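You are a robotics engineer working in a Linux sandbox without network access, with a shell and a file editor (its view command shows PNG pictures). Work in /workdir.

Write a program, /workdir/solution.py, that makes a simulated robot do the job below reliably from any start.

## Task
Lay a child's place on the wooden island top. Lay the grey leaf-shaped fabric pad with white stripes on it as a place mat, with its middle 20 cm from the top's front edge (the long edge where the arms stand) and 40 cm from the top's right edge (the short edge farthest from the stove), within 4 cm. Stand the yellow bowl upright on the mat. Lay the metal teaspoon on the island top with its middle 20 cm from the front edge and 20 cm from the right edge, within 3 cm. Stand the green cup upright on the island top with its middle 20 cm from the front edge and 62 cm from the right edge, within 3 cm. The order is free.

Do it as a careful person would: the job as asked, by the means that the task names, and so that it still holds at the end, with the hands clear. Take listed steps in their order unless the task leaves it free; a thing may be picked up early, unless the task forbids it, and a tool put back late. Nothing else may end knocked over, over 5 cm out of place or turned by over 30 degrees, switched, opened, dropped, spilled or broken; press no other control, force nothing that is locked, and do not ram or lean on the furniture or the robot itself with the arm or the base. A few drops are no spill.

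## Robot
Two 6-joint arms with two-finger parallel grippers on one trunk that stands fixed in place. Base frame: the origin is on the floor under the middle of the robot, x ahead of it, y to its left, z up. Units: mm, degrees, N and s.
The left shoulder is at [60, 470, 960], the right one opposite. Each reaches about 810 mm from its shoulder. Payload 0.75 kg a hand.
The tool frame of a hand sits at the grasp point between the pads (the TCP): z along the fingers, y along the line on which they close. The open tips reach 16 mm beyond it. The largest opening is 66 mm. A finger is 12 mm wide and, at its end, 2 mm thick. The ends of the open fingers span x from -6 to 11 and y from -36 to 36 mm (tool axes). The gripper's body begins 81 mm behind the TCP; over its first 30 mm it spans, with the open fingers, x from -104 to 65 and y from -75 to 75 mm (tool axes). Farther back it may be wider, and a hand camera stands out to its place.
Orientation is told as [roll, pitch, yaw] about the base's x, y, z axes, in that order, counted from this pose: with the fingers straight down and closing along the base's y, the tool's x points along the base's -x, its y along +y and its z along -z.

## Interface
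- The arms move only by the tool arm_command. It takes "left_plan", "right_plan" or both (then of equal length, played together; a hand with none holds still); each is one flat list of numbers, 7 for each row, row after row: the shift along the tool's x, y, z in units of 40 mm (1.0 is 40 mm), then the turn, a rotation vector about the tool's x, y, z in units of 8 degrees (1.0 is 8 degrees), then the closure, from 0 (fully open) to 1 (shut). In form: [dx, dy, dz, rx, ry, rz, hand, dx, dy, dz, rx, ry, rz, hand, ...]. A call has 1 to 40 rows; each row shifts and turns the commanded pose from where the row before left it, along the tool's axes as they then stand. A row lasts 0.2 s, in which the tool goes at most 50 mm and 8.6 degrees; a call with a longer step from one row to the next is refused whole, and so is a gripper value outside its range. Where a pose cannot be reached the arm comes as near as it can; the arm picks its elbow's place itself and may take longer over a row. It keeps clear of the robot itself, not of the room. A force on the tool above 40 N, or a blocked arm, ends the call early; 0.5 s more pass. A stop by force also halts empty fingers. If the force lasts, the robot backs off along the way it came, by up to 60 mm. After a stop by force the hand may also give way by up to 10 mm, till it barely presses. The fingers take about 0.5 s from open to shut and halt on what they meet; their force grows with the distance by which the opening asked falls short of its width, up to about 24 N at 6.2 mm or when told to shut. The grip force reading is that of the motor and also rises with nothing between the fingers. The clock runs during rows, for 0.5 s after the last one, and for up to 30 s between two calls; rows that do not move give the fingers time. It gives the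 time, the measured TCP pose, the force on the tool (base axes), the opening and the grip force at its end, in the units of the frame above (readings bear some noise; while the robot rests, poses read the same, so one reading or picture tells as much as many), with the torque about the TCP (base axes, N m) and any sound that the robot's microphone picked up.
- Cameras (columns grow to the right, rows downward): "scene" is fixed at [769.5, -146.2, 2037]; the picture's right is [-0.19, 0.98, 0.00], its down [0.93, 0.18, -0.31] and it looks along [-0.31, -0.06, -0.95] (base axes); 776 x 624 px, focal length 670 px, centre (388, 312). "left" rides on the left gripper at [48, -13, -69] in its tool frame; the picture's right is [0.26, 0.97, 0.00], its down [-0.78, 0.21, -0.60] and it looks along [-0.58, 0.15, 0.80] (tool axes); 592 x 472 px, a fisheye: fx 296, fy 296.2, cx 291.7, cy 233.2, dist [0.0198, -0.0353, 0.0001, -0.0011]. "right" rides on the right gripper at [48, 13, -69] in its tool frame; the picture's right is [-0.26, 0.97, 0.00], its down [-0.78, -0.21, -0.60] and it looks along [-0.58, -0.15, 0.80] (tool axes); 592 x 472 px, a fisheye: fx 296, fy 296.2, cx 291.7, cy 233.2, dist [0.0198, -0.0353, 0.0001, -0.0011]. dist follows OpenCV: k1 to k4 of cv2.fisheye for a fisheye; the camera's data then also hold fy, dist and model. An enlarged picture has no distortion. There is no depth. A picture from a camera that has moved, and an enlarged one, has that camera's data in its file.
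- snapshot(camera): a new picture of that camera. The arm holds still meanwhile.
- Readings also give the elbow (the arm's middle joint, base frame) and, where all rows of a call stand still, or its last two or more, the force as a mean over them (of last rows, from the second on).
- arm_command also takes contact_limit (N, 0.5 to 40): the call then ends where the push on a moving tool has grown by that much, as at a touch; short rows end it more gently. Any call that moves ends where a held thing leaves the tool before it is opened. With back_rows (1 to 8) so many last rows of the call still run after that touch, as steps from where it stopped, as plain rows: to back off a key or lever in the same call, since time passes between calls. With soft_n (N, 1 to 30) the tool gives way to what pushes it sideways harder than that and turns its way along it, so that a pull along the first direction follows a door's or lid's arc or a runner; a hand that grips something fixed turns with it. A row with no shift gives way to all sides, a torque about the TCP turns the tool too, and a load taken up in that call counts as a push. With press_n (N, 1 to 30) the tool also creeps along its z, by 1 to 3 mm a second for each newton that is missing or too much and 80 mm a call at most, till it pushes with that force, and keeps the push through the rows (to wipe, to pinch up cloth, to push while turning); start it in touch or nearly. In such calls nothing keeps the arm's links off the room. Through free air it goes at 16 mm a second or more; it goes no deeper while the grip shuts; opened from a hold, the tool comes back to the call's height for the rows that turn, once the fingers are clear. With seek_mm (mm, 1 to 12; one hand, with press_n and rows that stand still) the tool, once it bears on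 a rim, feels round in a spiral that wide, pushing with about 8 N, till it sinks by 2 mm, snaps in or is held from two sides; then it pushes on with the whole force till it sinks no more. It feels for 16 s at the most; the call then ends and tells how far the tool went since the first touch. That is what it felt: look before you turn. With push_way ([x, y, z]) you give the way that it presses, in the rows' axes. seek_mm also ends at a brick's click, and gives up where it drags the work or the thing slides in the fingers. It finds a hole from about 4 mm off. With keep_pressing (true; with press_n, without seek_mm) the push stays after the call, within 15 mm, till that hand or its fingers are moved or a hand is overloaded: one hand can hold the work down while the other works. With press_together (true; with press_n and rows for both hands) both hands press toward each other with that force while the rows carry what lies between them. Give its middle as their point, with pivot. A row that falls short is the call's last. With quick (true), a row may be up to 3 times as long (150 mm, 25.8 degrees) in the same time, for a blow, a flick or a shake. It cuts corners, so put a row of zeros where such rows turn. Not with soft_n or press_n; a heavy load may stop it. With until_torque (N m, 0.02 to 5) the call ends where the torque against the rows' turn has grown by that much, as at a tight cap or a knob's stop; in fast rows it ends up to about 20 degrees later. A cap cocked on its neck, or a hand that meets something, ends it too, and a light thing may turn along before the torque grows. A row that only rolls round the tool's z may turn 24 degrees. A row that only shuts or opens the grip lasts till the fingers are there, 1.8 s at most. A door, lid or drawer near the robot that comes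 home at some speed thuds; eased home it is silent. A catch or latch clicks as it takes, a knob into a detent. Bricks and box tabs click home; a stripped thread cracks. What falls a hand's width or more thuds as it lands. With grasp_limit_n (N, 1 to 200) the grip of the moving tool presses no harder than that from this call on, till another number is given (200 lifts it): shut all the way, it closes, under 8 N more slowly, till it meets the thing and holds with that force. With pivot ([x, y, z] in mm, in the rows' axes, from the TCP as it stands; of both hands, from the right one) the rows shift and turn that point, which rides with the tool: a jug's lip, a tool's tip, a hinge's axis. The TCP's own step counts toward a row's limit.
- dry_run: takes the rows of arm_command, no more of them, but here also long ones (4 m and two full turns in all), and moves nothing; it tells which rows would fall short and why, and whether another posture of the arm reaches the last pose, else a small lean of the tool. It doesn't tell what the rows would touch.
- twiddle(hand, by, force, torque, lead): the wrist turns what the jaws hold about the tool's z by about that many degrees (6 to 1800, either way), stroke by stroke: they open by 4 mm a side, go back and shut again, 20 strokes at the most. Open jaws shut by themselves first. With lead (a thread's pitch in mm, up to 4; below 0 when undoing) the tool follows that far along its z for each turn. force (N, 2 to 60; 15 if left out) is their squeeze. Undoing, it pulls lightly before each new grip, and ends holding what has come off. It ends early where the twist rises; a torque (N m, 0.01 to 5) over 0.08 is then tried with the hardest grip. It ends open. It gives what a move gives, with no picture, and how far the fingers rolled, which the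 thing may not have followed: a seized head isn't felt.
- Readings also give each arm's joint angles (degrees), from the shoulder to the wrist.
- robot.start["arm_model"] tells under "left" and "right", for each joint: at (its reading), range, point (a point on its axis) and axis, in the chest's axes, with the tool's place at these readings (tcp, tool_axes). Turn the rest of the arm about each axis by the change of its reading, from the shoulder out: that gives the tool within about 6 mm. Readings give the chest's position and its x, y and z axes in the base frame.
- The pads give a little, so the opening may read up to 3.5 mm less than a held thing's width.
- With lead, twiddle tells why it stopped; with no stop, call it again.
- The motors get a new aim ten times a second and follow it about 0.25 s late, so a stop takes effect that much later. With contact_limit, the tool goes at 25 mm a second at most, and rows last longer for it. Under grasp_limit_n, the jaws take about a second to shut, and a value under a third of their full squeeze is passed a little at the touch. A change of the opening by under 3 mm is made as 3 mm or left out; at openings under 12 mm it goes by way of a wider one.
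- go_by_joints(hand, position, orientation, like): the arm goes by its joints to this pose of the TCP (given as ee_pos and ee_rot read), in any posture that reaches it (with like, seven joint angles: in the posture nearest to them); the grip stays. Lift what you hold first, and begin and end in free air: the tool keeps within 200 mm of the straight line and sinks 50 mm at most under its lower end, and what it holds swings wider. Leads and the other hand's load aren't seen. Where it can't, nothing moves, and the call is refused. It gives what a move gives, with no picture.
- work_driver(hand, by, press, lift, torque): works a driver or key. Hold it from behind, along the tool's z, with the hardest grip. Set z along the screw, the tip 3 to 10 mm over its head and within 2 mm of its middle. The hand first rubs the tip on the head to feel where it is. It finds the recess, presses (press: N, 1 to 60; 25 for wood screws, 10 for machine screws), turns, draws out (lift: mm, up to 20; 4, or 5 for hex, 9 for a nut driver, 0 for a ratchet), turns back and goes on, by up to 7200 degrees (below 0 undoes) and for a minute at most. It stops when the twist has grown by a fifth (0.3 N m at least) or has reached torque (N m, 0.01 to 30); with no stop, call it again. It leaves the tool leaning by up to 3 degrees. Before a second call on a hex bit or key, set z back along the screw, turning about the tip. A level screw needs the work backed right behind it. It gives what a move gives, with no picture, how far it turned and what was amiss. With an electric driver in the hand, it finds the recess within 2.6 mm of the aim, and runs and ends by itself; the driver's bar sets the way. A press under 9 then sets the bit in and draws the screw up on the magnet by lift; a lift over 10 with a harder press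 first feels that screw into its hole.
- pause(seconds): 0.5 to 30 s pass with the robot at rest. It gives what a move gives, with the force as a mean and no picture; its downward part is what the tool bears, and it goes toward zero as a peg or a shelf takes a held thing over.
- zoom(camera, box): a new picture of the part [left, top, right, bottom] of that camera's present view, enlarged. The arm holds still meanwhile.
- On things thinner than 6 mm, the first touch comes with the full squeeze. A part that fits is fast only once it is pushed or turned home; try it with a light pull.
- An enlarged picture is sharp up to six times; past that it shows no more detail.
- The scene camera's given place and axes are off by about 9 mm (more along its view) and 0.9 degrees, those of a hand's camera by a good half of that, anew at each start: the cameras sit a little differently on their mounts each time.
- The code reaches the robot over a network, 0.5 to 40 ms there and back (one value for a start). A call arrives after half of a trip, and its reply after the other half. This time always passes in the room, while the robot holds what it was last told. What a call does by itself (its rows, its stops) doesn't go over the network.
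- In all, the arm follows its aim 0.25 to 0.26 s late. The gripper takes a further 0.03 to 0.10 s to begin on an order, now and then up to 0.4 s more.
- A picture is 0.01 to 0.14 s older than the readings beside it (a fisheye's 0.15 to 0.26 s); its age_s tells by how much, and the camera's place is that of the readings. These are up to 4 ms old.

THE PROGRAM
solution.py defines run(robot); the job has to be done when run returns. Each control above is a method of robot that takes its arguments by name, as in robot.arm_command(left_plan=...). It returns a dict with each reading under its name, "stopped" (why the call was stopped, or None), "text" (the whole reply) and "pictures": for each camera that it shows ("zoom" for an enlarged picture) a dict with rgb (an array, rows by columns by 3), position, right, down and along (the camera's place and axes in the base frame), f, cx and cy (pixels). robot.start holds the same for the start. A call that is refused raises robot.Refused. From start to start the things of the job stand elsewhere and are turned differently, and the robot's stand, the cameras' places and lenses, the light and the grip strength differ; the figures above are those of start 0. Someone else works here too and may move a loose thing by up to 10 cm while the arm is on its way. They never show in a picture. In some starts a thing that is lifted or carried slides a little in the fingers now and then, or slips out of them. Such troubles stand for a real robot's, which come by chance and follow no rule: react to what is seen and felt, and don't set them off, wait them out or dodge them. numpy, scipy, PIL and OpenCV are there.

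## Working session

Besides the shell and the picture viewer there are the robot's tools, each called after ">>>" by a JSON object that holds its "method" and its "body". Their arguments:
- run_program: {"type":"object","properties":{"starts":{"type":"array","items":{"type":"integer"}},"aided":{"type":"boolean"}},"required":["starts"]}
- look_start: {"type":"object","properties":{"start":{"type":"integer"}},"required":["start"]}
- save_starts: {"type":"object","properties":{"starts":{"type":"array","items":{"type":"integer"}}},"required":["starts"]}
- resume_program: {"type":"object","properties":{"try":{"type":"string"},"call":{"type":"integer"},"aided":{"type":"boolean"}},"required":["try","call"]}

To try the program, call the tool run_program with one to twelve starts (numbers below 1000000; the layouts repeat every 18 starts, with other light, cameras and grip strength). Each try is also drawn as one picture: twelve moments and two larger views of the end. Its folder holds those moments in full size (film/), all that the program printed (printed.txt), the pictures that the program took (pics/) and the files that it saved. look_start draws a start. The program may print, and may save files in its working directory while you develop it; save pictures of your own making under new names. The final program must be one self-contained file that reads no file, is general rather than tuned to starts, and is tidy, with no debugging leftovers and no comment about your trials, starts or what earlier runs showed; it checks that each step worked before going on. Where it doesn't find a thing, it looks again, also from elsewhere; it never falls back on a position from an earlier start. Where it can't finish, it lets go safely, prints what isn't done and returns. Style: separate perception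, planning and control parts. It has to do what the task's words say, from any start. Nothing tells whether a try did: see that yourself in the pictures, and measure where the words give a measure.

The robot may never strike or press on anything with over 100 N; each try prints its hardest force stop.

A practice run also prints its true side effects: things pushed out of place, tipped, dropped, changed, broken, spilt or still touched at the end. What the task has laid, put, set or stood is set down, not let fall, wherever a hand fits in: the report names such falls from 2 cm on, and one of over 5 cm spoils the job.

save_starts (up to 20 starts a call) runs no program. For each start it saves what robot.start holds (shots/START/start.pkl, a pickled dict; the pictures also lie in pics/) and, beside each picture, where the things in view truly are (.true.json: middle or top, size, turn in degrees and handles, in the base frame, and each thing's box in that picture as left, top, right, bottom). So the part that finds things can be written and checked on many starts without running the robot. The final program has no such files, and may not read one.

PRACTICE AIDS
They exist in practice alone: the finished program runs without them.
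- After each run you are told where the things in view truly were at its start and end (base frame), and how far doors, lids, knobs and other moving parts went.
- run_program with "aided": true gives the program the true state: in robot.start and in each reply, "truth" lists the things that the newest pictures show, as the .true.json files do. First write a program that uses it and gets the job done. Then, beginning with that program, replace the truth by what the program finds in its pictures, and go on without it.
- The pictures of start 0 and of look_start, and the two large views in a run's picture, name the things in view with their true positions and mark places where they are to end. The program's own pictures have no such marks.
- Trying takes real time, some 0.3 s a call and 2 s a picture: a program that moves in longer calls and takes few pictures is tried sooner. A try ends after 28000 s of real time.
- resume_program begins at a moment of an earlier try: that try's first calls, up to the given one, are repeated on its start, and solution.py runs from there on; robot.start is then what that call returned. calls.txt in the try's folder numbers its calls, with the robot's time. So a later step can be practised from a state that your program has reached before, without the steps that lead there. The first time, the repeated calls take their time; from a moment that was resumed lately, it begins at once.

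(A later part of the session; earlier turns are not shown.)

View /workdir/tmp/m0.png

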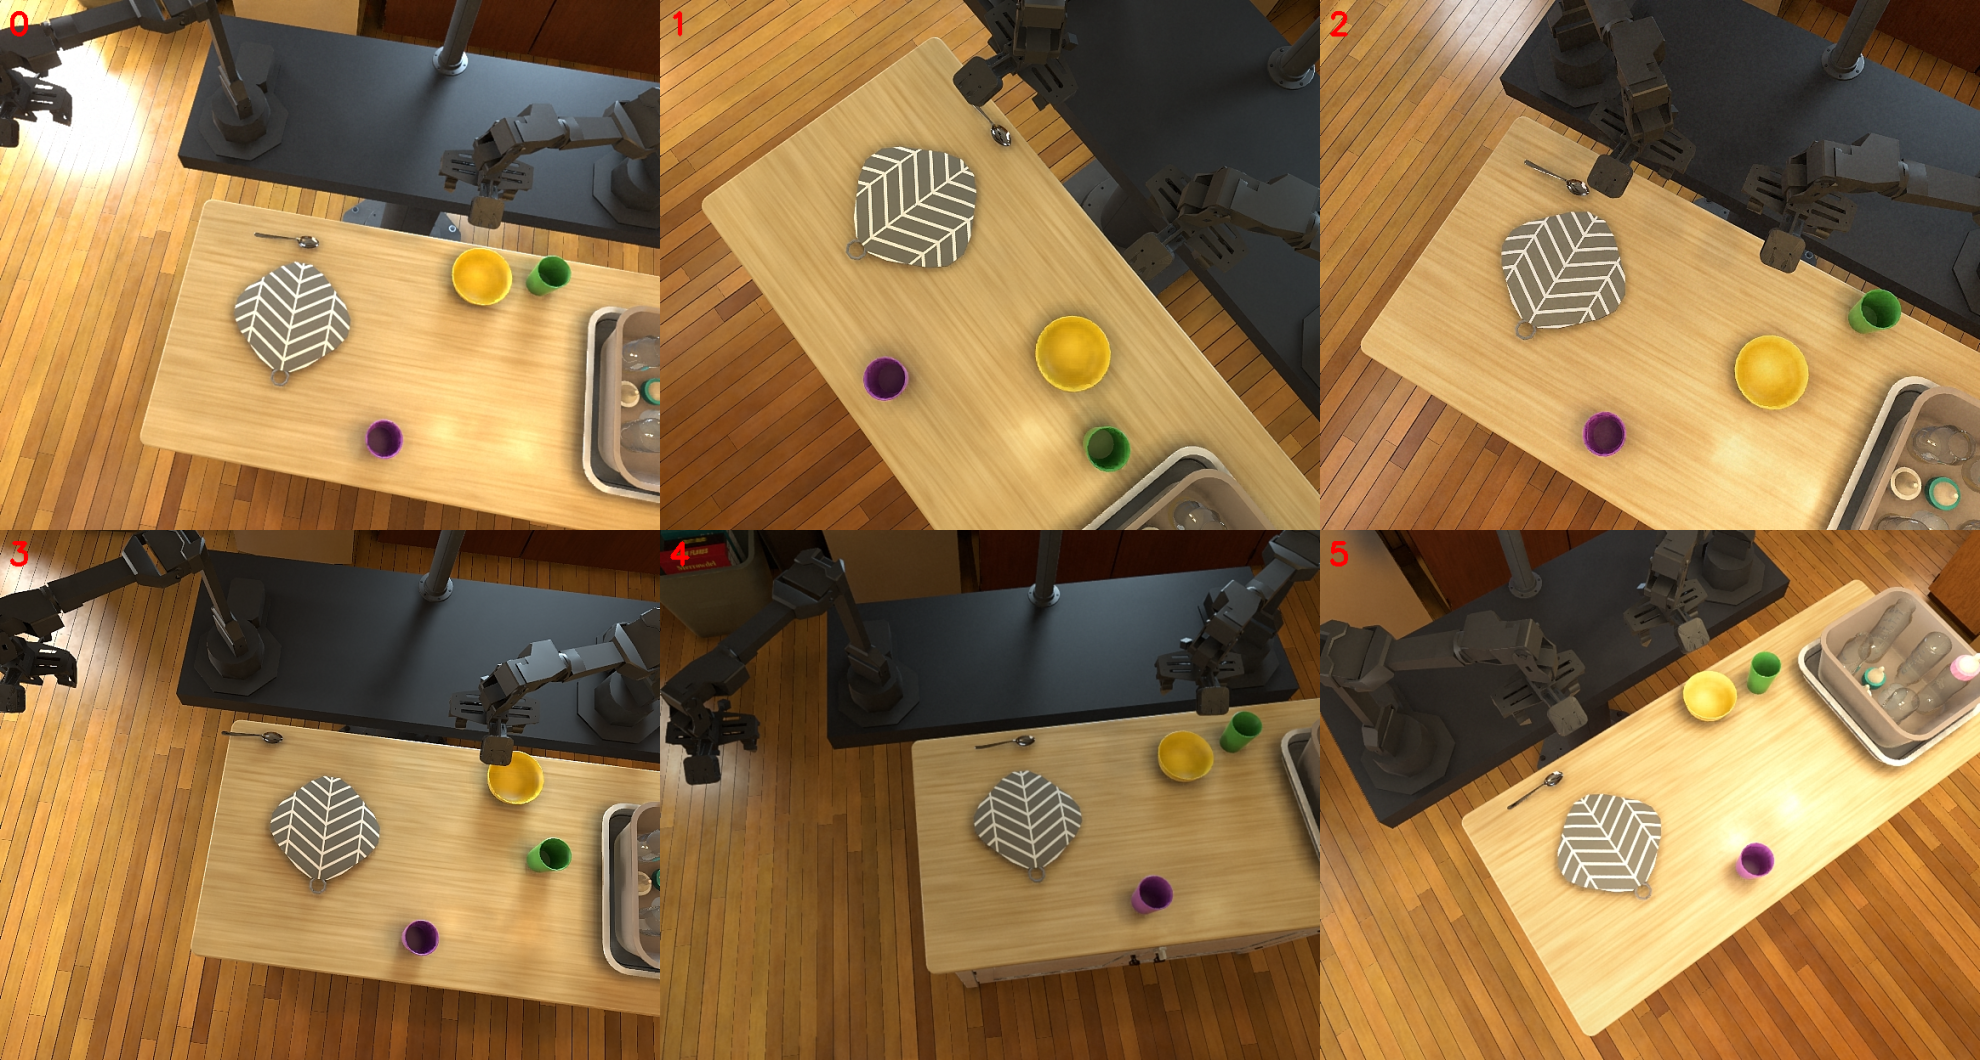

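View /workdir/tmp/m1.png

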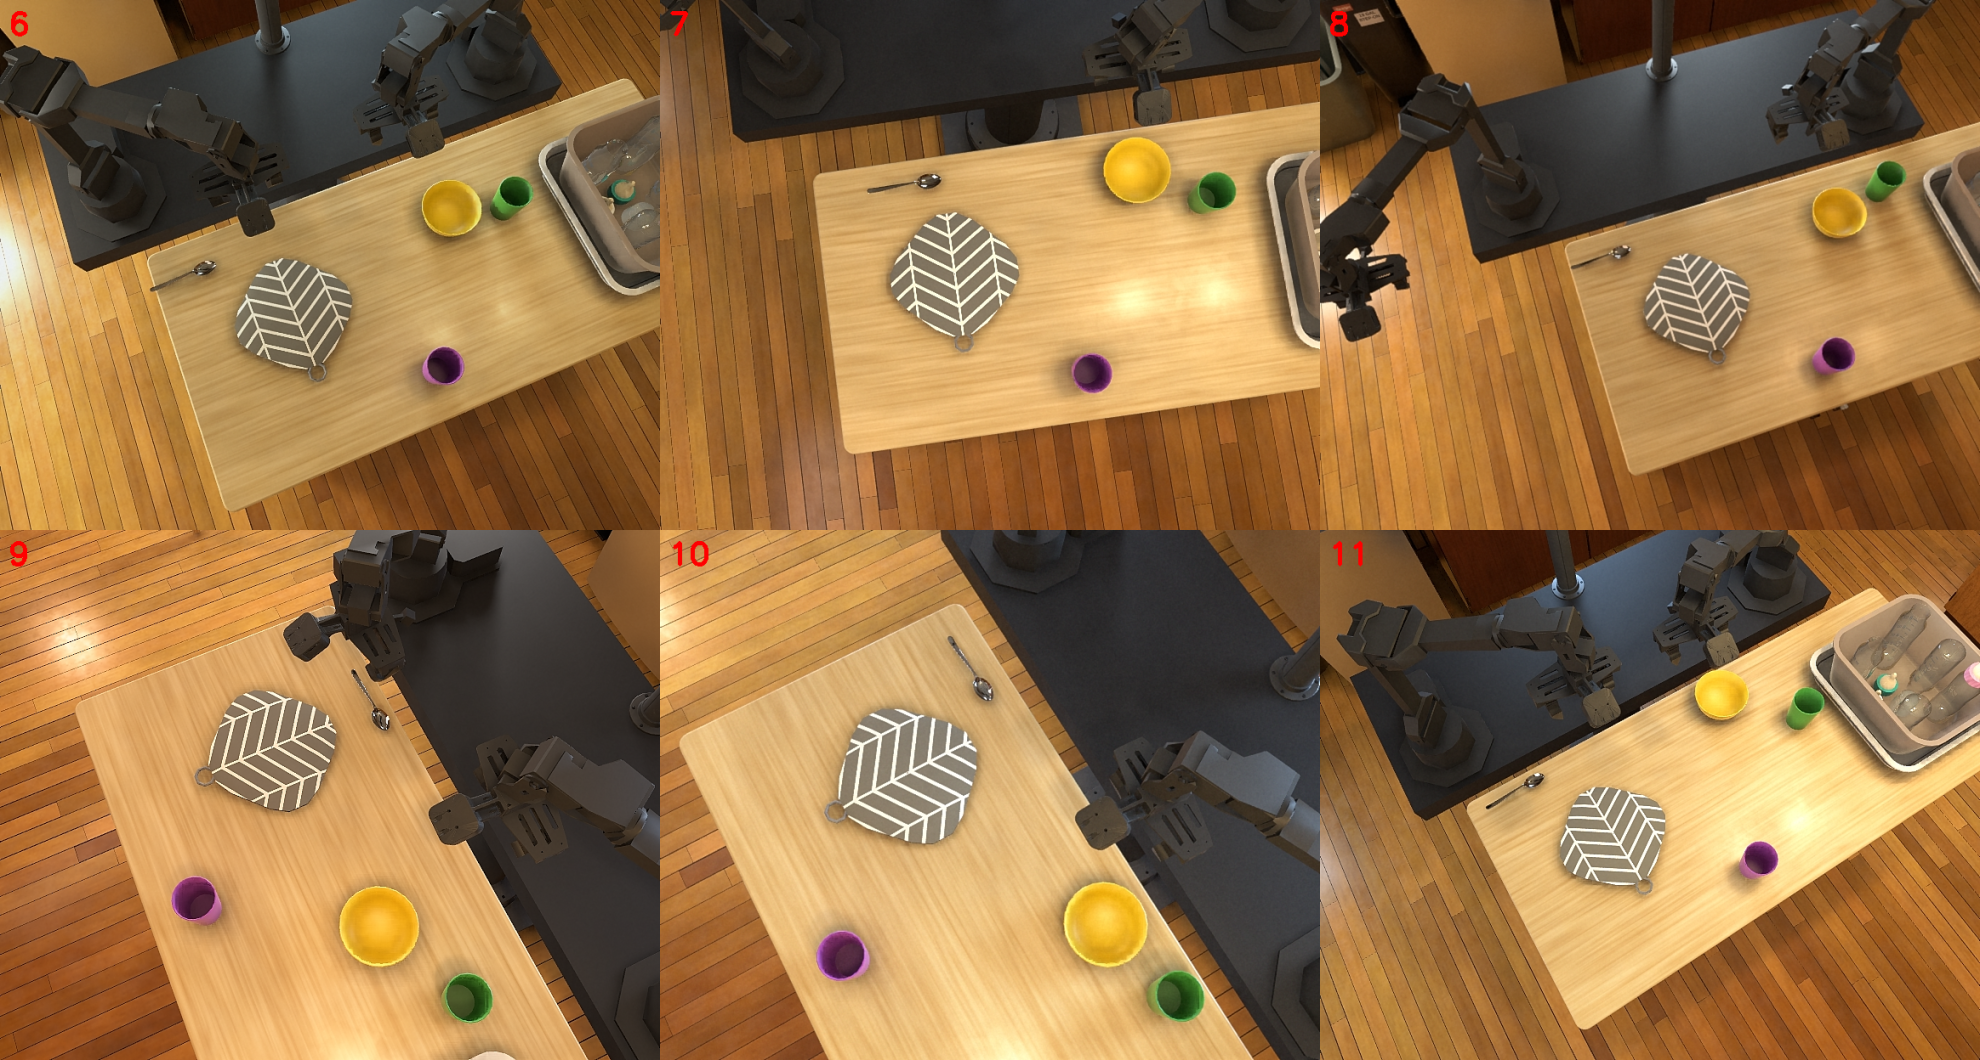

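View /workdir/tmp/m2.png

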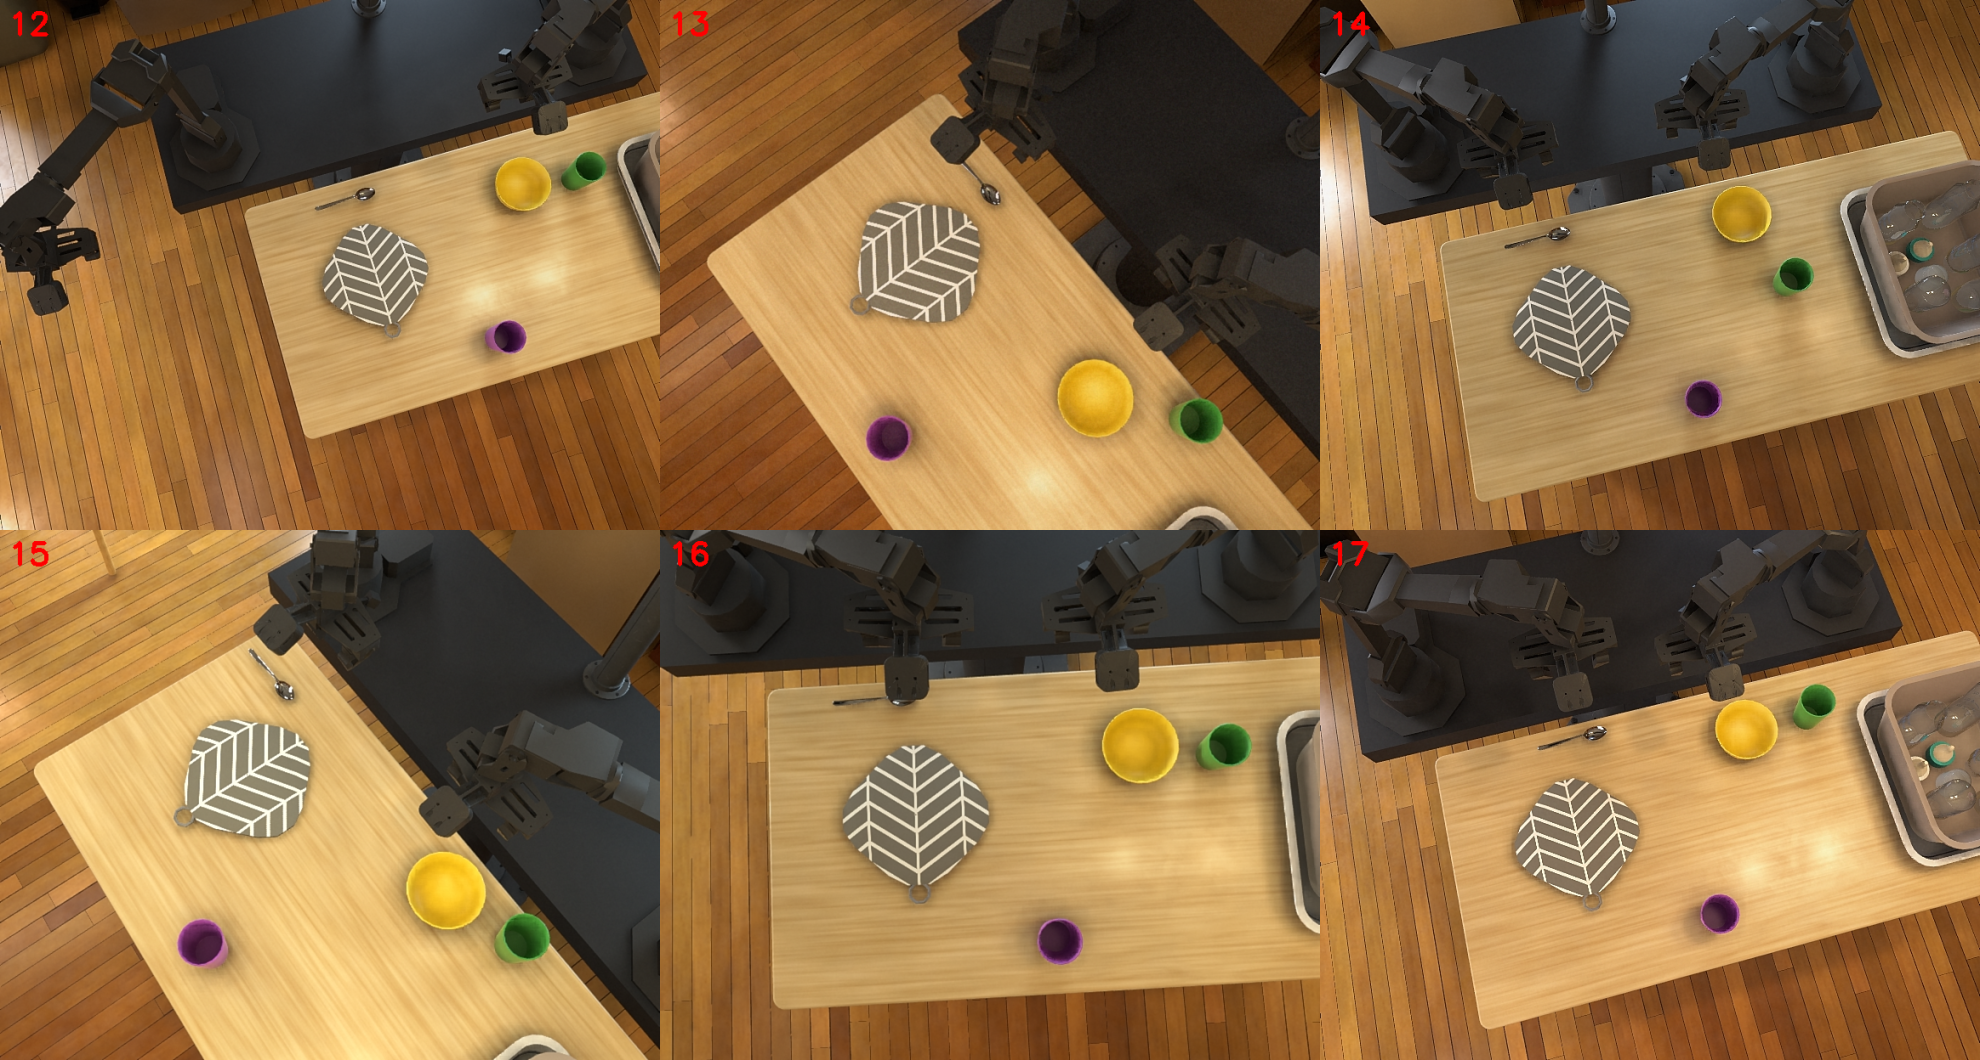

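```bash
cd /workdir; python3 -c "
import json,pickle
for i in range(18):
    t=json.load(open(f'shots/{i}/pics/000_scene.true.json'))['things']
    d=pickle.load(open(f'shots/{i}/start.pkl','rb'))
    print(i,'cam',d['pictures']['scene']['position'],d['pictures']['scene']['f'],d['pictures']['scene']['rgb'].shape,'L',d['left_ee_pos'],'R',d['right_ee_pos'],'chest',d['chest position'])
    for x in t:
        print('   ',x['name'],x.get('centre',x.get('top')),x['size'],x['yaw'],x.get('tilt'),x.get('foot_top_z'),x.get('handles',''))
"
```

```text
0 cam [ 769.5 -146.2 2037. ] 669.5 (624, 776, 3) L [287.4, 43.1, 1100.7] R [279.0, -763.0, 1090.0] chest [-0.1, -0.1, 959.8]
    pot holder [540.0, -250.0, 914.0] [232.0, 18.0, 255.0] 90.0 89 [897.0, 932.0] 
    island top [560.0, -90.0, 905.0] [720.0, 440.0] 90.0 None None 
    toddler bowl [385.0, 109.0, 928.0] [120.0, 114.0, 46.0] 81.0 0 [905.0, 951.0] 
    teaspoon [365.0, -296.0, 912.0] [140.0, 29.0, 14.0] 90.0 0 [905.0, 919.0] [[365.0, -315.0, 912.0]]
    toddler cup [365.0, 236.0, 948.0] [66.0, 63.0, 85.0] -44.0 0 [905.0, 990.0] 
    baby bottle [492.0, 415.0, 980.0] [58.0, 56.0, 135.0] -30.0 0 [913.0, 1048.0] 
1 cam [ 601.2  101.3 1961.7] 761.8 (624, 776, 3) L [269.5, 108.3, 1101.5] R [300.6, -187.9, 1122.1] chest [-0.1, -0.2, 960.2]
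    pot holder [541.0, -199.0, 914.0] [232.0, 18.0, 255.0] 90.0 89 [897.0, 932.0] 
    island top [560.0, -40.0, 905.0] [720.0, 440.0] 90.0 None None 
    toddler bowl [476.0, 158.0, 928.0] [120.0, 114.0, 46.0] 173.0 0 [905.0, 951.0] 
    teaspoon [332.0, -256.0, 912.0] [140.0, 29.0, 14.0] 90.0 0 [905.0, 919.0] [[332.0, -275.0, 912.0]]
    toddler cup [529.0, 298.0, 948.0] [66.0, 63.0, 85.0] 29.0 0 [905.0, 990.0] 
    baby bottle [492.0, 465.0, 980.0] [58.0, 56.0, 135.0] -30.0 0 [913.0, 1048.0] 
2 cam [ 646.2   27.5 1956.5] 727.9 (624, 776, 3) L [286.7, 47.9, 1101.0] R [300.7, -186.9, 1101.6] chest [0.1, -0.1, 959.9]
    pot holder [490.0, -250.0, 914.0] [232.0, 18.0, 255.0] 90.0 89 [897.0, 932.0] 
    island top [510.0, -90.0, 905.0] [720.0, 440.0] 90.0 None None 
    toddler bowl [464.0, 144.0, 928.0] [120.0, 114.0, 46.0] -66.0 0 [905.0, 951.0] 
    teaspoon [332.0, -355.0, 912.0] [140.0, 29.0, 14.0] 90.0 0 [905.0, 919.0] [[332.0, -374.0, 912.0]]
    toddler cup [296.0, 247.0, 948.0] [66.0, 63.0, 85.0] 140.0 0 [905.0, 990.0] 
    baby bottle [442.0, 415.0, 980.0] [58.0, 56.0, 135.0] -30.0 0 [913.0, 1048.0] 
    toddler cup [680.0, -40.0, 948.0] [66.0, 63.0, 85.0] 90.0 0 [905.0, 990.0] 
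3 cam [ 712.  -188.5 2052.6] 650.2 (624, 776, 3) L [282.3, 67.6, 1100.9] R [296.3, -749.2, 1091.8] chest [0.1, -0.1, 960.1]
    pot holder [490.0, -200.0, 914.0] [232.0, 18.0, 255.0] 90.0 89 [897.0, 932.0] 
    island top [510.0, -40.0, 905.0] [720.0, 440.0] 90.0 None None 
    toddler bowl [323.0, 189.0, 928.0] [120.0, 114.0, 46.0] -137.0 0 [905.0, 951.0] 
    teaspoon [289.0, -389.0, 912.0] [140.0, 29.0, 14.0] 90.0 0 [905.0, 919.0] [[289.0, -408.0, 912.0]]
    toddler cup [487.0, 259.0, 948.0] [66.0, 63.0, 85.0] 42.0 0 [905.0, 990.0] 
    toddler cup [680.0, 10.0, 948.0] [66.0, 63.0, 85.0] 90.0 0 [905.0, 990.0] 
    baby bottle [442.0, 465.0, 980.0] [58.0, 56.0, 135.0] -30.0 0 [913.0, 1048.0] 
4 cam [ 863.9 -270.  1993.8] 628.6 (624, 776, 3) L [315.1, 161.7, 1101.6] R [339.2, -705.9, 1087.9] chest [0.0, -0.0, 960.0]
    pot holder [490.0, -150.0, 914.0] [232.0, 18.0, 255.0] 90.0 89 [897.0, 932.0] 
    island top [510.0, 10.0, 905.0] [720.0, 440.0] 90.0 None None 
    toddler bowl [383.0, 211.0, 928.0] [120.0, 114.0, 46.0] -161.0 0 [905.0, 951.0] 
    teaspoon [287.0, -175.0, 912.0] [140.0, 29.0, 14.0] 90.0 0 [905.0, 919.0] [[287.0, -194.0, 912.0]]
    toddler cup [345.0, 342.0, 948.0] [66.0, 63.0, 85.0] 106.0 0 [905.0, 990.0] 
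    baby bottle [442.0, 515.0, 980.0] [58.0, 56.0, 135.0] -30.0 0 [913.0, 1048.0] 
    toddler cup [680.0, 60.0, 948.0] [66.0, 63.0, 85.0] 90.0 0 [905.0, 990.0] 
5 cam [ 751.  -270.6 1915.7] 574.2 (624, 776, 3) L [276.7, 88.4, 1101.0] R [309.7, -172.1, 1140.8] chest [0.2, 0.1, 960.0]
    pot holder [540.0, -200.0, 914.0] [232.0, 18.0, 255.0] 90.0 89 [897.0, 932.0] 
    island top [560.0, -40.0, 905.0] [720.0, 440.0] 90.0 None None 
    toddler bowl [378.0, 164.0, 928.0] [120.0, 114.0, 46.0] 96.0 0 [905.0, 951.0] 
    teaspoon [341.0, -272.0, 912.0] [140.0, 29.0, 14.0] 90.0 0 [905.0, 919.0] [[341.0, -291.0, 912.0]]
    toddler cup [403.0, 292.0, 948.0] [66.0, 63.0, 85.0] 59.0 0 [905.0, 990.0] 
    baby bottle [492.0, 465.0, 980.0] [58.0, 56.0, 135.0] -30.0 0 [913.0, 1048.0] 
6 cam [ 697.6 -198.6 1913.3] 608.2 (624, 776, 3) L [280.1, 76.7, 1101.9] R [296.3, -194.7, 1101.4] chest [0.1, -0.0, 959.9]
    pot holder [491.0, -199.0, 914.0] [232.0, 18.0, 255.0] 90.0 89 [897.0, 932.0] 
    island top [510.0, -40.0, 905.0] [720.0, 440.0] 90.0 None None 
    toddler bowl [403.0, 168.0, 928.0] [120.0, 114.0, 46.0] -1.0 0 [905.0, 951.0] 
    teaspoon [324.0, -379.0, 912.0] [140.0, 29.0, 14.0] 90.0 0 [905.0, 919.0] [[324.0, -398.0, 912.0]]
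    toddler cup [433.0, 281.0, 948.0] [66.0, 63.0, 85.0] -16.0 0 [905.0, 990.0] 
    toddler cup [680.0, 10.0, 948.0] [66.0, 63.0, 85.0] 90.0 0 [905.0, 990.0] 
    baby bottle [442.0, 465.0, 980.0] [58.0, 56.0, 135.0] -30.0 0 [913.0, 1048.0] 
7 cam [ 644.8 -138.7 2067.9] 765.2 (624, 776, 3) L [267.0, 113.6, 1101.1] R [305.9, -741.2, 1090.4] chest [-0.1, -0.0, 960.1]
    pot holder [540.0, -200.0, 914.0] [232.0, 18.0, 255.0] 90.0 89 [897.0, 932.0] 
    island top [560.0, -40.0, 905.0] [720.0, 440.0] 90.0 None None 
    toddler bowl [390.0, 150.0, 928.0] [120.0, 114.0, 46.0] 90.0 0 [905.0, 951.0] 
    teaspoon [348.0, -270.0, 912.0] [140.0, 29.0, 14.0] 90.0 0 [905.0, 919.0] [[348.0, -289.0, 912.0]]
    toddler cup [454.0, 269.0, 948.0] [66.0, 63.0, 85.0] -163.0 0 [905.0, 990.0] 
    baby bottle [492.0, 465.0, 980.0] [58.0, 56.0, 135.0] -30.0 0 [913.0, 1048.0] 
8 cam [ 778.6 -357.9 2013.2] 634.6 (624, 776, 3) L [260.5, 129.2, 1101.6] R [329.4, -717.5, 1087.9] chest [-0.2, 0.0, 959.9]
    pot holder [490.0, -150.0, 914.0] [232.0, 18.0, 255.0] 90.0 89 [897.0, 932.0] 
    island top [510.0, 10.0, 905.0] [720.0, 440.0] 90.0 None None 
    toddler bowl [386.0, 217.0, 928.0] [120.0, 114.0, 46.0] 170.0 0 [905.0, 951.0] 
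    teaspoon [313.0, -318.0, 912.0] [140.0, 29.0, 14.0] 90.0 0 [905.0, 919.0] [[313.0, -337.0, 912.0]]
    toddler cup [351.0, 343.0, 948.0] [66.0, 63.0, 85.0] 52.0 0 [905.0, 990.0] 
9 cam [ 566.4  273.7 1920.7] 752.2 (624, 776, 3) L [264.6, 120.1, 1126.1] R [306.5, -178.3, 1101.5] chest [-0.1, 0.0, 960.3]
    pot holder [490.0, -200.0, 914.0] [232.0, 18.0, 255.0] 90.0 89 [897.0, 932.0] 
    island top [510.0, -40.0, 905.0] [720.0, 440.0] 90.0 None None 
    toddler bowl [447.0, 154.0, 928.0] [120.0, 114.0, 46.0] -82.0 0 [905.0, 951.0] 
    teaspoon [282.0, -218.0, 912.0] [140.0, 29.0, 14.0] 90.0 0 [905.0, 919.0] [[282.0, -237.0, 912.0]]
    toddler cup [383.0, 299.0, 948.0] [66.0, 63.0, 85.0] 82.0 0 [905.0, 990.0] 
10 cam [ 567.6  226.3 1985.9] 837.5 (624, 776, 3) L [261.8, 125.0, 1102.2] R [259.7, -650.4, 1119.4] chest [0.0, -0.1, 960.2]
    pot holder [491.0, -149.0, 914.0] [232.0, 18.0, 255.0] 90.0 89 [897.0, 932.0] 
    island top [510.0, 10.0, 905.0] [720.0, 440.0] 90.0 None None 
    toddler bowl [340.0, 200.0, 928.0] [120.0, 114.0, 46.0] 90.0 0 [905.0, 951.0] 
    teaspoon [301.0, -265.0, 912.0] [140.0, 29.0, 14.0] 90.0 0 [905.0, 919.0] [[301.0, -284.0, 912.0]]
    toddler cup [314.0, 330.0, 948.0] [66.0, 63.0, 85.0] -165.0 0 [905.0, 990.0] 
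    toddler cup [680.0, 60.0, 948.0] [66.0, 63.0, 85.0] 90.0 0 [905.0, 990.0] 
11 cam [ 733.5 -324.4 1903. ] 572.1 (624, 776, 3) L [287.0, 47.9, 1100.8] R [295.1, -196.8, 1140.9] chest [-0.1, -0.0, 960.1]
    pot holder [491.0, -249.0, 914.0] [232.0, 18.0, 255.0] 90.0 89 [897.0, 932.0] 
    island top [510.0, -90.0, 905.0] [720.0, 440.0] 90.0 None None 
    toddler bowl [329.0, 117.0, 928.0] [120.0, 114.0, 46.0] 1.0 0 [905.0, 951.0] 
    teaspoon [283.0, -381.0, 912.0] [140.0, 29.0, 14.0] 90.0 0 [905.0, 919.0] [[283.0, -400.0, 912.0]]
    toddler cup [458.0, 246.0, 948.0] [66.0, 63.0, 85.0] 169.0 0 [905.0, 990.0] 
    baby bottle [442.0, 415.0, 980.0] [58.0, 56.0, 135.0] -30.0 0 [913.0, 1048.0] 
    toddler cup [680.0, -40.0, 948.0] [66.0, 63.0, 85.0] 90.0 0 [905.0, 990.0] 
12 cam [ 612.6 -331.3 2057. ] 625.8 (624, 776, 3) L [270.3, 106.2, 1135.3] R [310.3, -737.1, 1090.7] chest [-0.1, -0.0, 960.0]
    pot holder [490.0, -200.0, 914.0] [232.0, 18.0, 255.0] 90.0 89 [897.0, 932.0] 
    island top [510.0, -40.0, 905.0] [720.0, 440.0] 90.0 None None 
    toddler bowl [381.0, 161.0, 928.0] [120.0, 114.0, 46.0] 96.0 0 [905.0, 951.0] 
    teaspoon [296.0, -214.0, 912.0] [140.0, 29.0, 14.0] 90.0 0 [905.0, 919.0] [[296.0, -233.0, 912.0]]
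    toddler cup [394.0, 290.0, 948.0] [66.0, 63.0, 85.0] -87.0 0 [905.0, 990.0] 
13 cam [ 573.2   33.3 1961.9] 743.2 (624, 776, 3) L [278.9, 81.7, 1100.9] R [324.8, -263.4, 1124.1] chest [-0.2, 0.0, 960.0]
    pot holder [541.0, -249.0, 914.0] [232.0, 18.0, 255.0] 90.0 89 [897.0, 932.0] 
    island top [560.0, -90.0, 905.0] [720.0, 440.0] 90.0 None None 
    toddler bowl [443.0, 110.0, 928.0] [120.0, 114.0, 46.0] -173.0 0 [905.0, 951.0] 
    teaspoon [356.0, -314.0, 912.0] [140.0, 29.0, 14.0] 90.0 0 [905.0, 919.0] [[356.0, -333.0, 912.0]]
    toddler cup [347.0, 230.0, 948.0] [66.0, 63.0, 85.0] -96.0 0 [905.0, 990.0] 
    baby bottle [492.0, 415.0, 980.0] [58.0, 56.0, 135.0] -30.0 0 [913.0, 1048.0] 
14 cam [ 715.4  -83.3 1978.5] 641.2 (624, 776, 3) L [275.3, 93.1, 1101.3] R [288.4, -206.9, 1131.0] chest [-0.0, 0.1, 960.1]
    pot holder [541.0, -199.0, 914.0] [232.0, 18.0, 255.0] 90.0 89 [897.0, 932.0] 
    island top [560.0, -40.0, 905.0] [720.0, 440.0] 90.0 None None 
    toddler bowl [397.0, 180.0, 928.0] [120.0, 114.0, 46.0] -52.0 0 [905.0, 951.0] 
    teaspoon [342.0, -237.0, 912.0] [140.0, 29.0, 14.0] 90.0 0 [905.0, 919.0] [[342.0, -256.0, 912.0]]
    toddler cup [549.0, 237.0, 948.0] [66.0, 63.0, 85.0] 159.0 0 [905.0, 990.0] 
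    baby bottle [492.0, 465.0, 980.0] [58.0, 56.0, 135.0] -30.0 0 [913.0, 1048.0] 
15 cam [ 618.6  236.7 1906. ] 759.4 (624, 776, 3) L [269.2, 108.4, 1101.0] R [295.6, -196.5, 1134.6] chest [0.0, -0.0, 960.0]
    pot holder [491.0, -199.0, 914.0] [232.0, 18.0, 255.0] 90.0 89 [897.0, 932.0] 
    island top [510.0, -40.0, 905.0] [720.0, 440.0] 90.0 None None 
    toddler bowl [340.0, 150.0, 928.0] [120.0, 114.0, 46.0] 90.0 0 [905.0, 951.0] 
    teaspoon [331.0, -348.0, 912.0] [140.0, 29.0, 14.0] 90.0 0 [905.0, 919.0] [[331.0, -367.0, 912.0]]
    toddler cup [303.0, 272.0, 948.0] [66.0, 63.0, 85.0] 176.0 0 [905.0, 990.0] 
    baby bottle [442.0, 465.0, 980.0] [58.0, 56.0, 135.0] -30.0 0 [913.0, 1048.0] 
16 cam [ 575.4  -27.5 1965.4] 775.1 (624, 776, 3) L [261.6, 126.5, 1101.1] R [266.7, -115.0, 1140.2] chest [0.0, -0.1, 960.1]
    pot holder [490.0, -150.0, 914.0] [232.0, 18.0, 255.0] 90.0 89 [897.0, 932.0] 
    island top [510.0, 10.0, 905.0] [720.0, 440.0] 90.0 None None 
    toddler bowl [391.0, 210.0, 928.0] [120.0, 114.0, 46.0] 5.0 0 [905.0, 951.0] 
    teaspoon [282.0, -210.0, 912.0] [140.0, 29.0, 14.0] 90.0 0 [905.0, 919.0] [[282.0, -229.0, 912.0]]
    toddler cup [405.0, 334.0, 948.0] [66.0, 63.0, 85.0] 3.0 0 [905.0, 990.0] 
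17 cam [ 680.7 -120.1 1947.5] 662.0 (624, 776, 3) L [280.9, 75.2, 1101.2] R [259.3, -131.1, 1140.8] chest [0.1, -0.0, 960.0]
    pot holder [490.0, -200.0, 914.0] [232.0, 18.0, 255.0] 90.0 89 [897.0, 932.0] 
    island top [510.0, -40.0, 905.0] [720.0, 440.0] 90.0 None None 
    toddler bowl [361.0, 161.0, 928.0] [120.0, 114.0, 46.0] -74.0 0 [905.0, 951.0] 
    teaspoon [284.0, -167.0, 912.0] [140.0, 29.0, 14.0] 90.0 0 [905.0, 919.0] [[284.0, -186.0, 912.0]]
    toddler cup [353.0, 295.0, 948.0] [66.0, 63.0, 85.0] -170.0 0 [905.0, 990.0] 
    toddler cup [680.0, 10.0, 948.0] [66.0, 63.0, 85.0] 90.0 0 [905.0, 990.0] 
    baby bottle [442.0, 465.0, 980.0] [58.0, 56.0, 135.0] -30.0 0 [913.0, 1048.0] 
```

```bash
cd /workdir; cat > solution.py <<'EOF'
import numpy as np, pickle, os, time
from scipy.spatial.transform import Rotation as Rot
R0=np.diag([-1.,1,-1])
def rot(rpy): return Rot.from_euler('xyz',rpy,degrees=True).as_matrix()@R0
def rows(p,R,p1,R1,g,step=30,dstep=7):
    rv=Rot.from_matrix(R.T@R1).as_rotvec()
    n=int(max(1,np.ceil(np.linalg.norm(p1-p)/step),np.ceil(np.degrees(np.linalg.norm(rv))/dstep)))
    out=[]
    for i in range(n):
        Ri=R@Rot.from_rotvec(rv*i/n).as_matrix()
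        out+=list(Ri.T@(p1-p)/n/40)+list(np.degrees(rv)/n/8)+[g]
    return [float(x) for x in out]
def run(robot):
    print(os.getcwd(), os.listdir('.'))
    s=robot.start
    print(s.keys()); print(s['truth'])
    log=[]
    def show(tag,r,h='right'):
        print(tag,r['time_s'],r[h+'_ee_pos'],r[h+'_ee_rot'],r[h+'_force'],r[h+'_gripper_width'],r[h+'_joint angles'],r['stopped'],list(r.get('pictures',{})))
        log.append((tag,r))
    for b in ([270,300,420,460],[290,250,390,320],[520,270,690,380]):
        r=robot.zoom(camera='scene',box=b); log.append(('zoom',r)); print({k:v for k,v in r['pictures']['zoom'].items() if k!='rgb'}, r['pictures']['zoom']['rgb'].shape, list(r.keys()))
    r=s
    for i in range(3):
        r=robot.arm_command(right_plan=[0,0,0,0,0,0,0]); show('zero',r)
    print(r['text'])
    p=np.array(s['right_ee_pos']);R=rot(s['right_ee_rot'])
    for tgt,rpy in (([400,-400,1100],[0,0,0]),([480,-250,1050],[0,0,0]),([480,-250,1000],[0,0,0]),([365,-315,1000],[0,0,90]),([365,-315,960],[0,0,90]),([365,-315,1000],[0,0,-90]),([365,-500,1100],[0,0,0])):
        p1=np.array(tgt,float);R1=rot(rpy)
        r=robot.arm_command(right_plan=rows(p,R,p1,R1,0)); show(str((tgt,rpy)),r)
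        p,R=p1,R1
        r=robot.arm_command(right_plan=[0,0,0,0,0,0,0]*3); show('   zero',r)
    pickle.dump(log,open('log.pkl','wb'))
EOF
```

```text
(no output)
```

>>> {"method": "run_program", "body": {"starts": [0], "aided": true}}

```text
start 0: the program ran to its end; ended at 29 s after 20 calls; force stops 0; side effects: none; picture: runs/002_start0/film.png
truly, at the start (base frame, mm): pot holder middle [540.0, -250.0, 914.0], turned 90.0 degrees; island top top [560.0, -90.0, 905.0], turned 90.0 degrees; toddler bowl middle [385.0, 109.0, 928.0], turned 81.0 degrees; teaspoon middle [365.0, -296.0, 912.0], turned 90.0 degrees; toddler cup middle [365.0, 236.0, 948.0], turned -44.0 degrees; baby bottle middle [492.0, 415.0, 980.0], turned -30.0 degrees
truly, at the end (base frame, mm): pot holder middle [540.0, -250.0, 914.0], turned 90.0 degrees; island top top [560.0, -90.0, 905.0], turned 90.0 degrees; toddler bowl middle [385.0, 109.0, 928.0], turned 81.0 degrees; teaspoon middle [365.0, -296.0, 912.0], turned 90.0 degrees; toddler cup middle [365.0, 236.0, 948.0], turned -44.0 degrees; baby bottle middle [492.0, 415.0, 980.0], turned -30.0 degrees
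.0, 114.0, 61.9]
left_elbow: [159.0, 283.8, 1180.9]
right_ee_pos: [279.0, -763.0, 1090.0]
right_ee_rot: [1.5, 1.1, 0.0]
right_force: [3.1, -4.4, 5.4]
right_mean force: [2.82, -4.4, 4.31]
right_wrist_torque: [0.24, 0.19, 0.01]
right_gripper_width: 65.9
right_finger_force: 0.1
right_joint angles: [-53.2, 2.8, 0.0, 80.9, 0.0, 98.2, -53.3]
right_elbow: [104.0, -529.0, 1257.0]
right joints allow a turn about the tool's z of: [220.0, -120.0]
chest position: [-0.1, -0.1, 959.8]
chest axes: [[1.0, 0.0, 0.0], [0.0, 1.0, 0.0], [0.0, 0.0, 1.0]]
([400, -400, 1100], [0, 0, 0]) 5.3 [397.3, -401.1, 1098.2] [-0.6, 0.3, 0.0] [-13.7, -2.9, -10.9] 65.9 [11.8, -2.2, 0.0, 85.3, -0.5, 97.3, 11.7] None []
   zero 6.5 [397.9, -400.4, 1098.3] [-0.6, 0.3, 0.0] [-14.0, -4.4, -11.6] 65.9 [12.0, -2.1, 0.0, 85.2, -0.5, 97.4, 11.8] None []
([480, -250, 1050], [0, 0, 0]) 8.2 [476.8, -253.2, 1044.6] [-0.9, 0.4, 0.0] [-19.5, -11.2, -11.4] 65.9 [27.8, 23.6, 0.0, 60.0, -0.6, 97.2, 27.6] None []
   zero 9.3 [477.5, -251.7, 1043.8] [-1.1, 0.4, 0.0] [-20.3, -11.4, -10.4] 65.9 [27.9, 23.9, 0.0, 59.7, -0.8, 97.3, 27.8] None []
([480, -250, 1000], [0, 0, 0]) 10.2 [478.8, -250.9, 996.3] [-1.2, 0.5, 0.1] [9.2, 4.3, 6.2] 65.9 [27.9, 24.0, 0.0, 68.7, -0.8, 88.3, 27.8] None []
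   zero 11.3 [478.7, -250.9, 995.1] [-1.2, 0.5, 0.1] [10.2, 4.5, 6.4] 65.9 [27.9, 24.0, 0.0, 68.9, -0.8, 88.1, 27.9] None []
([365, -315, 1000], [0, 0, 90]) 14.4 [366.1, -315.9, 991.1] [1.2, 1.7, 89.8] [14.0, 7.2, 4.3] 65.9 [27.3, -0.4, 0.0, 103.8, -1.1, 78.4, -62.3] None []
   zero 15.5 [365.3, -316.4, 990.9] [1.2, 1.8, 90.0] [11.2, 6.0, 2.1] 65.9 [27.3, -0.5, 0.0, 104.0, -1.1, 78.4, -62.5] None []
([365, -315, 960], [0, 0, 90]) 16.4 [365.4, -317.7, 962.0] [-0.2, 1.0, 90.0] [2.0, 1.8, 6.8] 65.9 [27.1, -0.1, 0.0, 109.3, -1.1, 71.1, -62.6] None []
   zero 17.5 [365.4, -317.9, 961.0] [-0.2, 1.0, 90.0] [3.1, 2.0, 7.1] 65.9 [27.1, -0.1, 0.0, 109.5, -1.1, 70.9, -62.6] None []
([365, -315, 1000], [0, 0, -90]) 23.2 [363.1, -317.2, 986.8] [-1.4, -1.8, -89.7] [-2.1, -0.3, -9.6] 65.9 [27.3, -0.7, 0.0, 105.0, -0.9, 77.7, 117.3] None []
   zero 24.3 [363.1, -317.2, 986.8] [-1.4, -1.8, -89.9] [-2.6, -0.9, -9.3] 65.9 [27.3, -0.7, 0.0, 105.0, -0.9, 77.7, 117.4] None []
([365, -500, 1100], [0, 0, 0]) 27.4 [365.9, -497.4, 1090.8] [-0.7, 1.2, -0.2] [-3.4, 0.3, -9.8] 65.9 [-4.6, -9.0, 0.0, 94.2, -0.8, 96.0, -4.6] None []
   zero 28.5 [365.9, -497.7, 1091.0] [-0.7, 1.2, -0.1] [-3.2, 1.6, -10.5] 65.9 [-4.7, -9.0, 0.0, 94.1, -0.8, 96.0, -4.7] None []
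```

```bash
cd /workdir; ls runs/002_start0 runs/002_start0/*/; head -c 3500 runs/002_start0/printed.txt; cat runs/002_start0/calls.txt | cut -c1-150 | head; python3 -c "
import cv2,glob,numpy as np
fs=sorted(glob.glob('runs/002_start0/pics/*zoom*.png'));print(fs)
ims=[cv2.imread(f) for f in fs];print([i.shape for i in ims])
ims=[cv2.resize(i,(int(i.shape[1]*500/i.shape[0]),500)) for i in ims]
cv2.imwrite('tmp/z.png',np.hstack(ims))"
```

```text
runs/002_start0:
calls.txt
film
film.png
log.pkl
pics
printed.txt
solution.py

runs/002_start0/film/:
00_0s.png
01_5s.png
02_5s.png
03_11s.png
04_11s.png
05_16s.png
06_16s.png
07_23s.png
08_23s.png
09_29s.png
10_29s.png
11_29s.png

runs/002_start0/pics/:
000_left.json
000_left.png
000_right.json
000_right.png
000_scene.json
000_scene.png
001_zoom.json
001_zoom.png
002_zoom.json
002_zoom.png
003_zoom.json
003_zoom.png
/workdir/runs/002_start0 ['.link', 'solution.py', 'printed.txt', 'pics']
dict_keys(['stopped', 'text', 'time_s', 'left_ee_pos', 'left_ee_rot', 'left_force', 'left_wrist_torque', 'left_gripper_width', 'left_finger_force', 'left_joint angles', 'left_elbow', 'right_ee_pos', 'right_ee_rot', 'right_force', 'right_wrist_torque', 'right_gripper_width', 'right_finger_force', 'right_joint angles', 'right_elbow', 'chest position', 'chest axes', 'truth', 'pictures', 'arm_model'])
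[{'name': 'pot holder', 'centre': [540.0, -250.0, 914.0], 'size': [232.0, 18.0, 255.0], 'yaw': 90.0, 'tilt': 89, 'foot_top_z': [897.0, 932.0]}, {'name': 'island top', 'top': [560.0, -90.0, 905.0], 'size': [720.0, 440.0], 'yaw': 90.0}, {'name': 'toddler bowl', 'centre': [385.0, 109.0, 928.0], 'size': [120.0, 114.0, 46.0], 'yaw': 81.0, 'tilt': 0, 'foot_top_z': [905.0, 951.0]}, {'name': 'teaspoon', 'centre': [365.0, -296.0, 912.0], 'size': [140.0, 29.0, 14.0], 'yaw': 90.0, 'tilt': 0, 'foot_top_z': [905.0, 919.0], 'handles': [[365.0, -315.0, 912.0]]}, {'name': 'toddler cup', 'centre': [365.0, 236.0, 948.0], 'size': [66.0, 63.0, 85.0], 'yaw': -44.0, 'tilt': 0, 'foot_top_z': [905.0, 990.0]}, {'name': 'baby bottle', 'centre': [492.0, 415.0, 980.0], 'size': [58.0, 56.0, 135.0], 'yaw': -30.0, 'tilt': 0, 'foot_top_z': [913.0, 1048.0]}]
{'position': array([ 769.5, -146.2, 2037. ]), 'right': array([-0.19  ,  0.9818,  0.    ]), 'down': array([ 0.932 ,  0.1803, -0.3144]), 'along': array([-0.3087, -0.0597, -0.9493]), 'f': 2611.1, 'cx': 555.7, 'cy': 46.8, 'age_s': 0.055} (624, 776, 3) ['stopped', 'text', '3.90 times; it has an f, cx and cy of its own', 'truth', 'pictures']
{'position': array([ 769.5, -146.2, 2037. ]), 'right': array([-0.19  ,  0.9818,  0.    ]), 'down': array([ 0.932 ,  0.1803, -0.3144]), 'along': array([-0.3087, -0.0597, -0.9493]), 'f': 5195.3, 'cx': 760.5, 'cy': 521.5, 'age_s': 0.075} (624, 776, 3) ['stopped', 'text', '7.76 times; it has an f, cx and cy of its own', 'truth', 'pictures']
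{'position': array([ 769.5, -146.2, 2037. ]), 'right': array([-0.19  ,  0.9818,  0.    ]), 'down': array([ 0.932 ,  0.1803, -0.3144]), 'along': array([-0.3087, -0.0597, -0.9493]), 'f': 3056.1, 'cx': -602.5, 'cy': 252.7, 'age_s': 0.105} (624, 776, 3) ['stopped', 'text', '4.56 times; it has an f, cx and cy of its own', 'truth', 'pictures']
zero 0.8 [279.0, -763.0, 1090.0] [1.5, 1.1, 0.0] [3.2, -4.8, 4.5] 65.9 [-53.2, 2.8, 0.0, 80.9, 0.0, 98.2, -53.3] None []
zero 1.5 [279.0, -763.0, 1090.0] [1.5, 1.1, 0.0] [1.8, -3.4, 5.2] 65.9 [-53.2, 2.8, 0.0, 80.9, 0.0, 98.2, -53.3] None []
zero 2.2 [279.0, -763.0, 1090.0] [1.5, 1.1, 0.0] [3.1, -4.4, 5.4] 65.9 [-53.2, 2.8, 0.0, 80.9, 0.0, 98.2, -53.3] None []
time_s: 2.2
left_ee_pos: [287.6, 42.9, 1099.3]
left_ee_rot: [0.8, 0.3, -0.1]
left_force: [9.2, -14.4, 10.0]
left_mean force: [7.99, -14.33, 10.63]
left_wrist_torque: [0.33, 0.21, -0.06]
left_gripper_width: 65.9
left_finger_force: 0.1
left_joint angles: [62.0, 32.4, 0.0, 34.4, 0.0, 114.0, 61.9]
left_elbow: [159.0, 283.8, 1180.9]
right_ee_pos: [279.0, -763.0, 1090.0]
right_ee_rot: [1.5, 1.1, 0.0]
right_force: [3.1, -4.4, 5.4]
right_mean force: [2.82, -4.4, 4.31]
right_wrist_torque: [0.24, 0.19, 0.01]
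right_gripper_width: 65.9
right_finger_force: 0.1
right_joint angles: [-53.2, 2.8, 0.0, 80.9, 0.0, 98.2, -53.3]
right_elbow: [104.0, -529.0, 1257.0]
right joints allow a turn about the tool's z of: [220.0, -120.0]
chest position: [-0.1, -0.1, 959.8]
chest axes: [[1.0, 0.0, 0.0], [0.0, 1.0, 0.0], [0.0, 01 0.1 s zoom
2 0.1 s zoom
3 0.1 s zoom
4 0.8 s arm_command
5 1.5 s arm_command
6 2.2 s arm_command
7 5.3 s arm_command
8 6.5 s arm_command
9 8.2 s arm_command
10 9.3 s arm_command
['runs/002_start0/pics/001_zoom.png', 'runs/002_start0/pics/002_zoom.png', 'runs/002_start0/pics/003_zoom.png']
[(624, 776, 3), (624, 776, 3), (624, 776, 3)]
```

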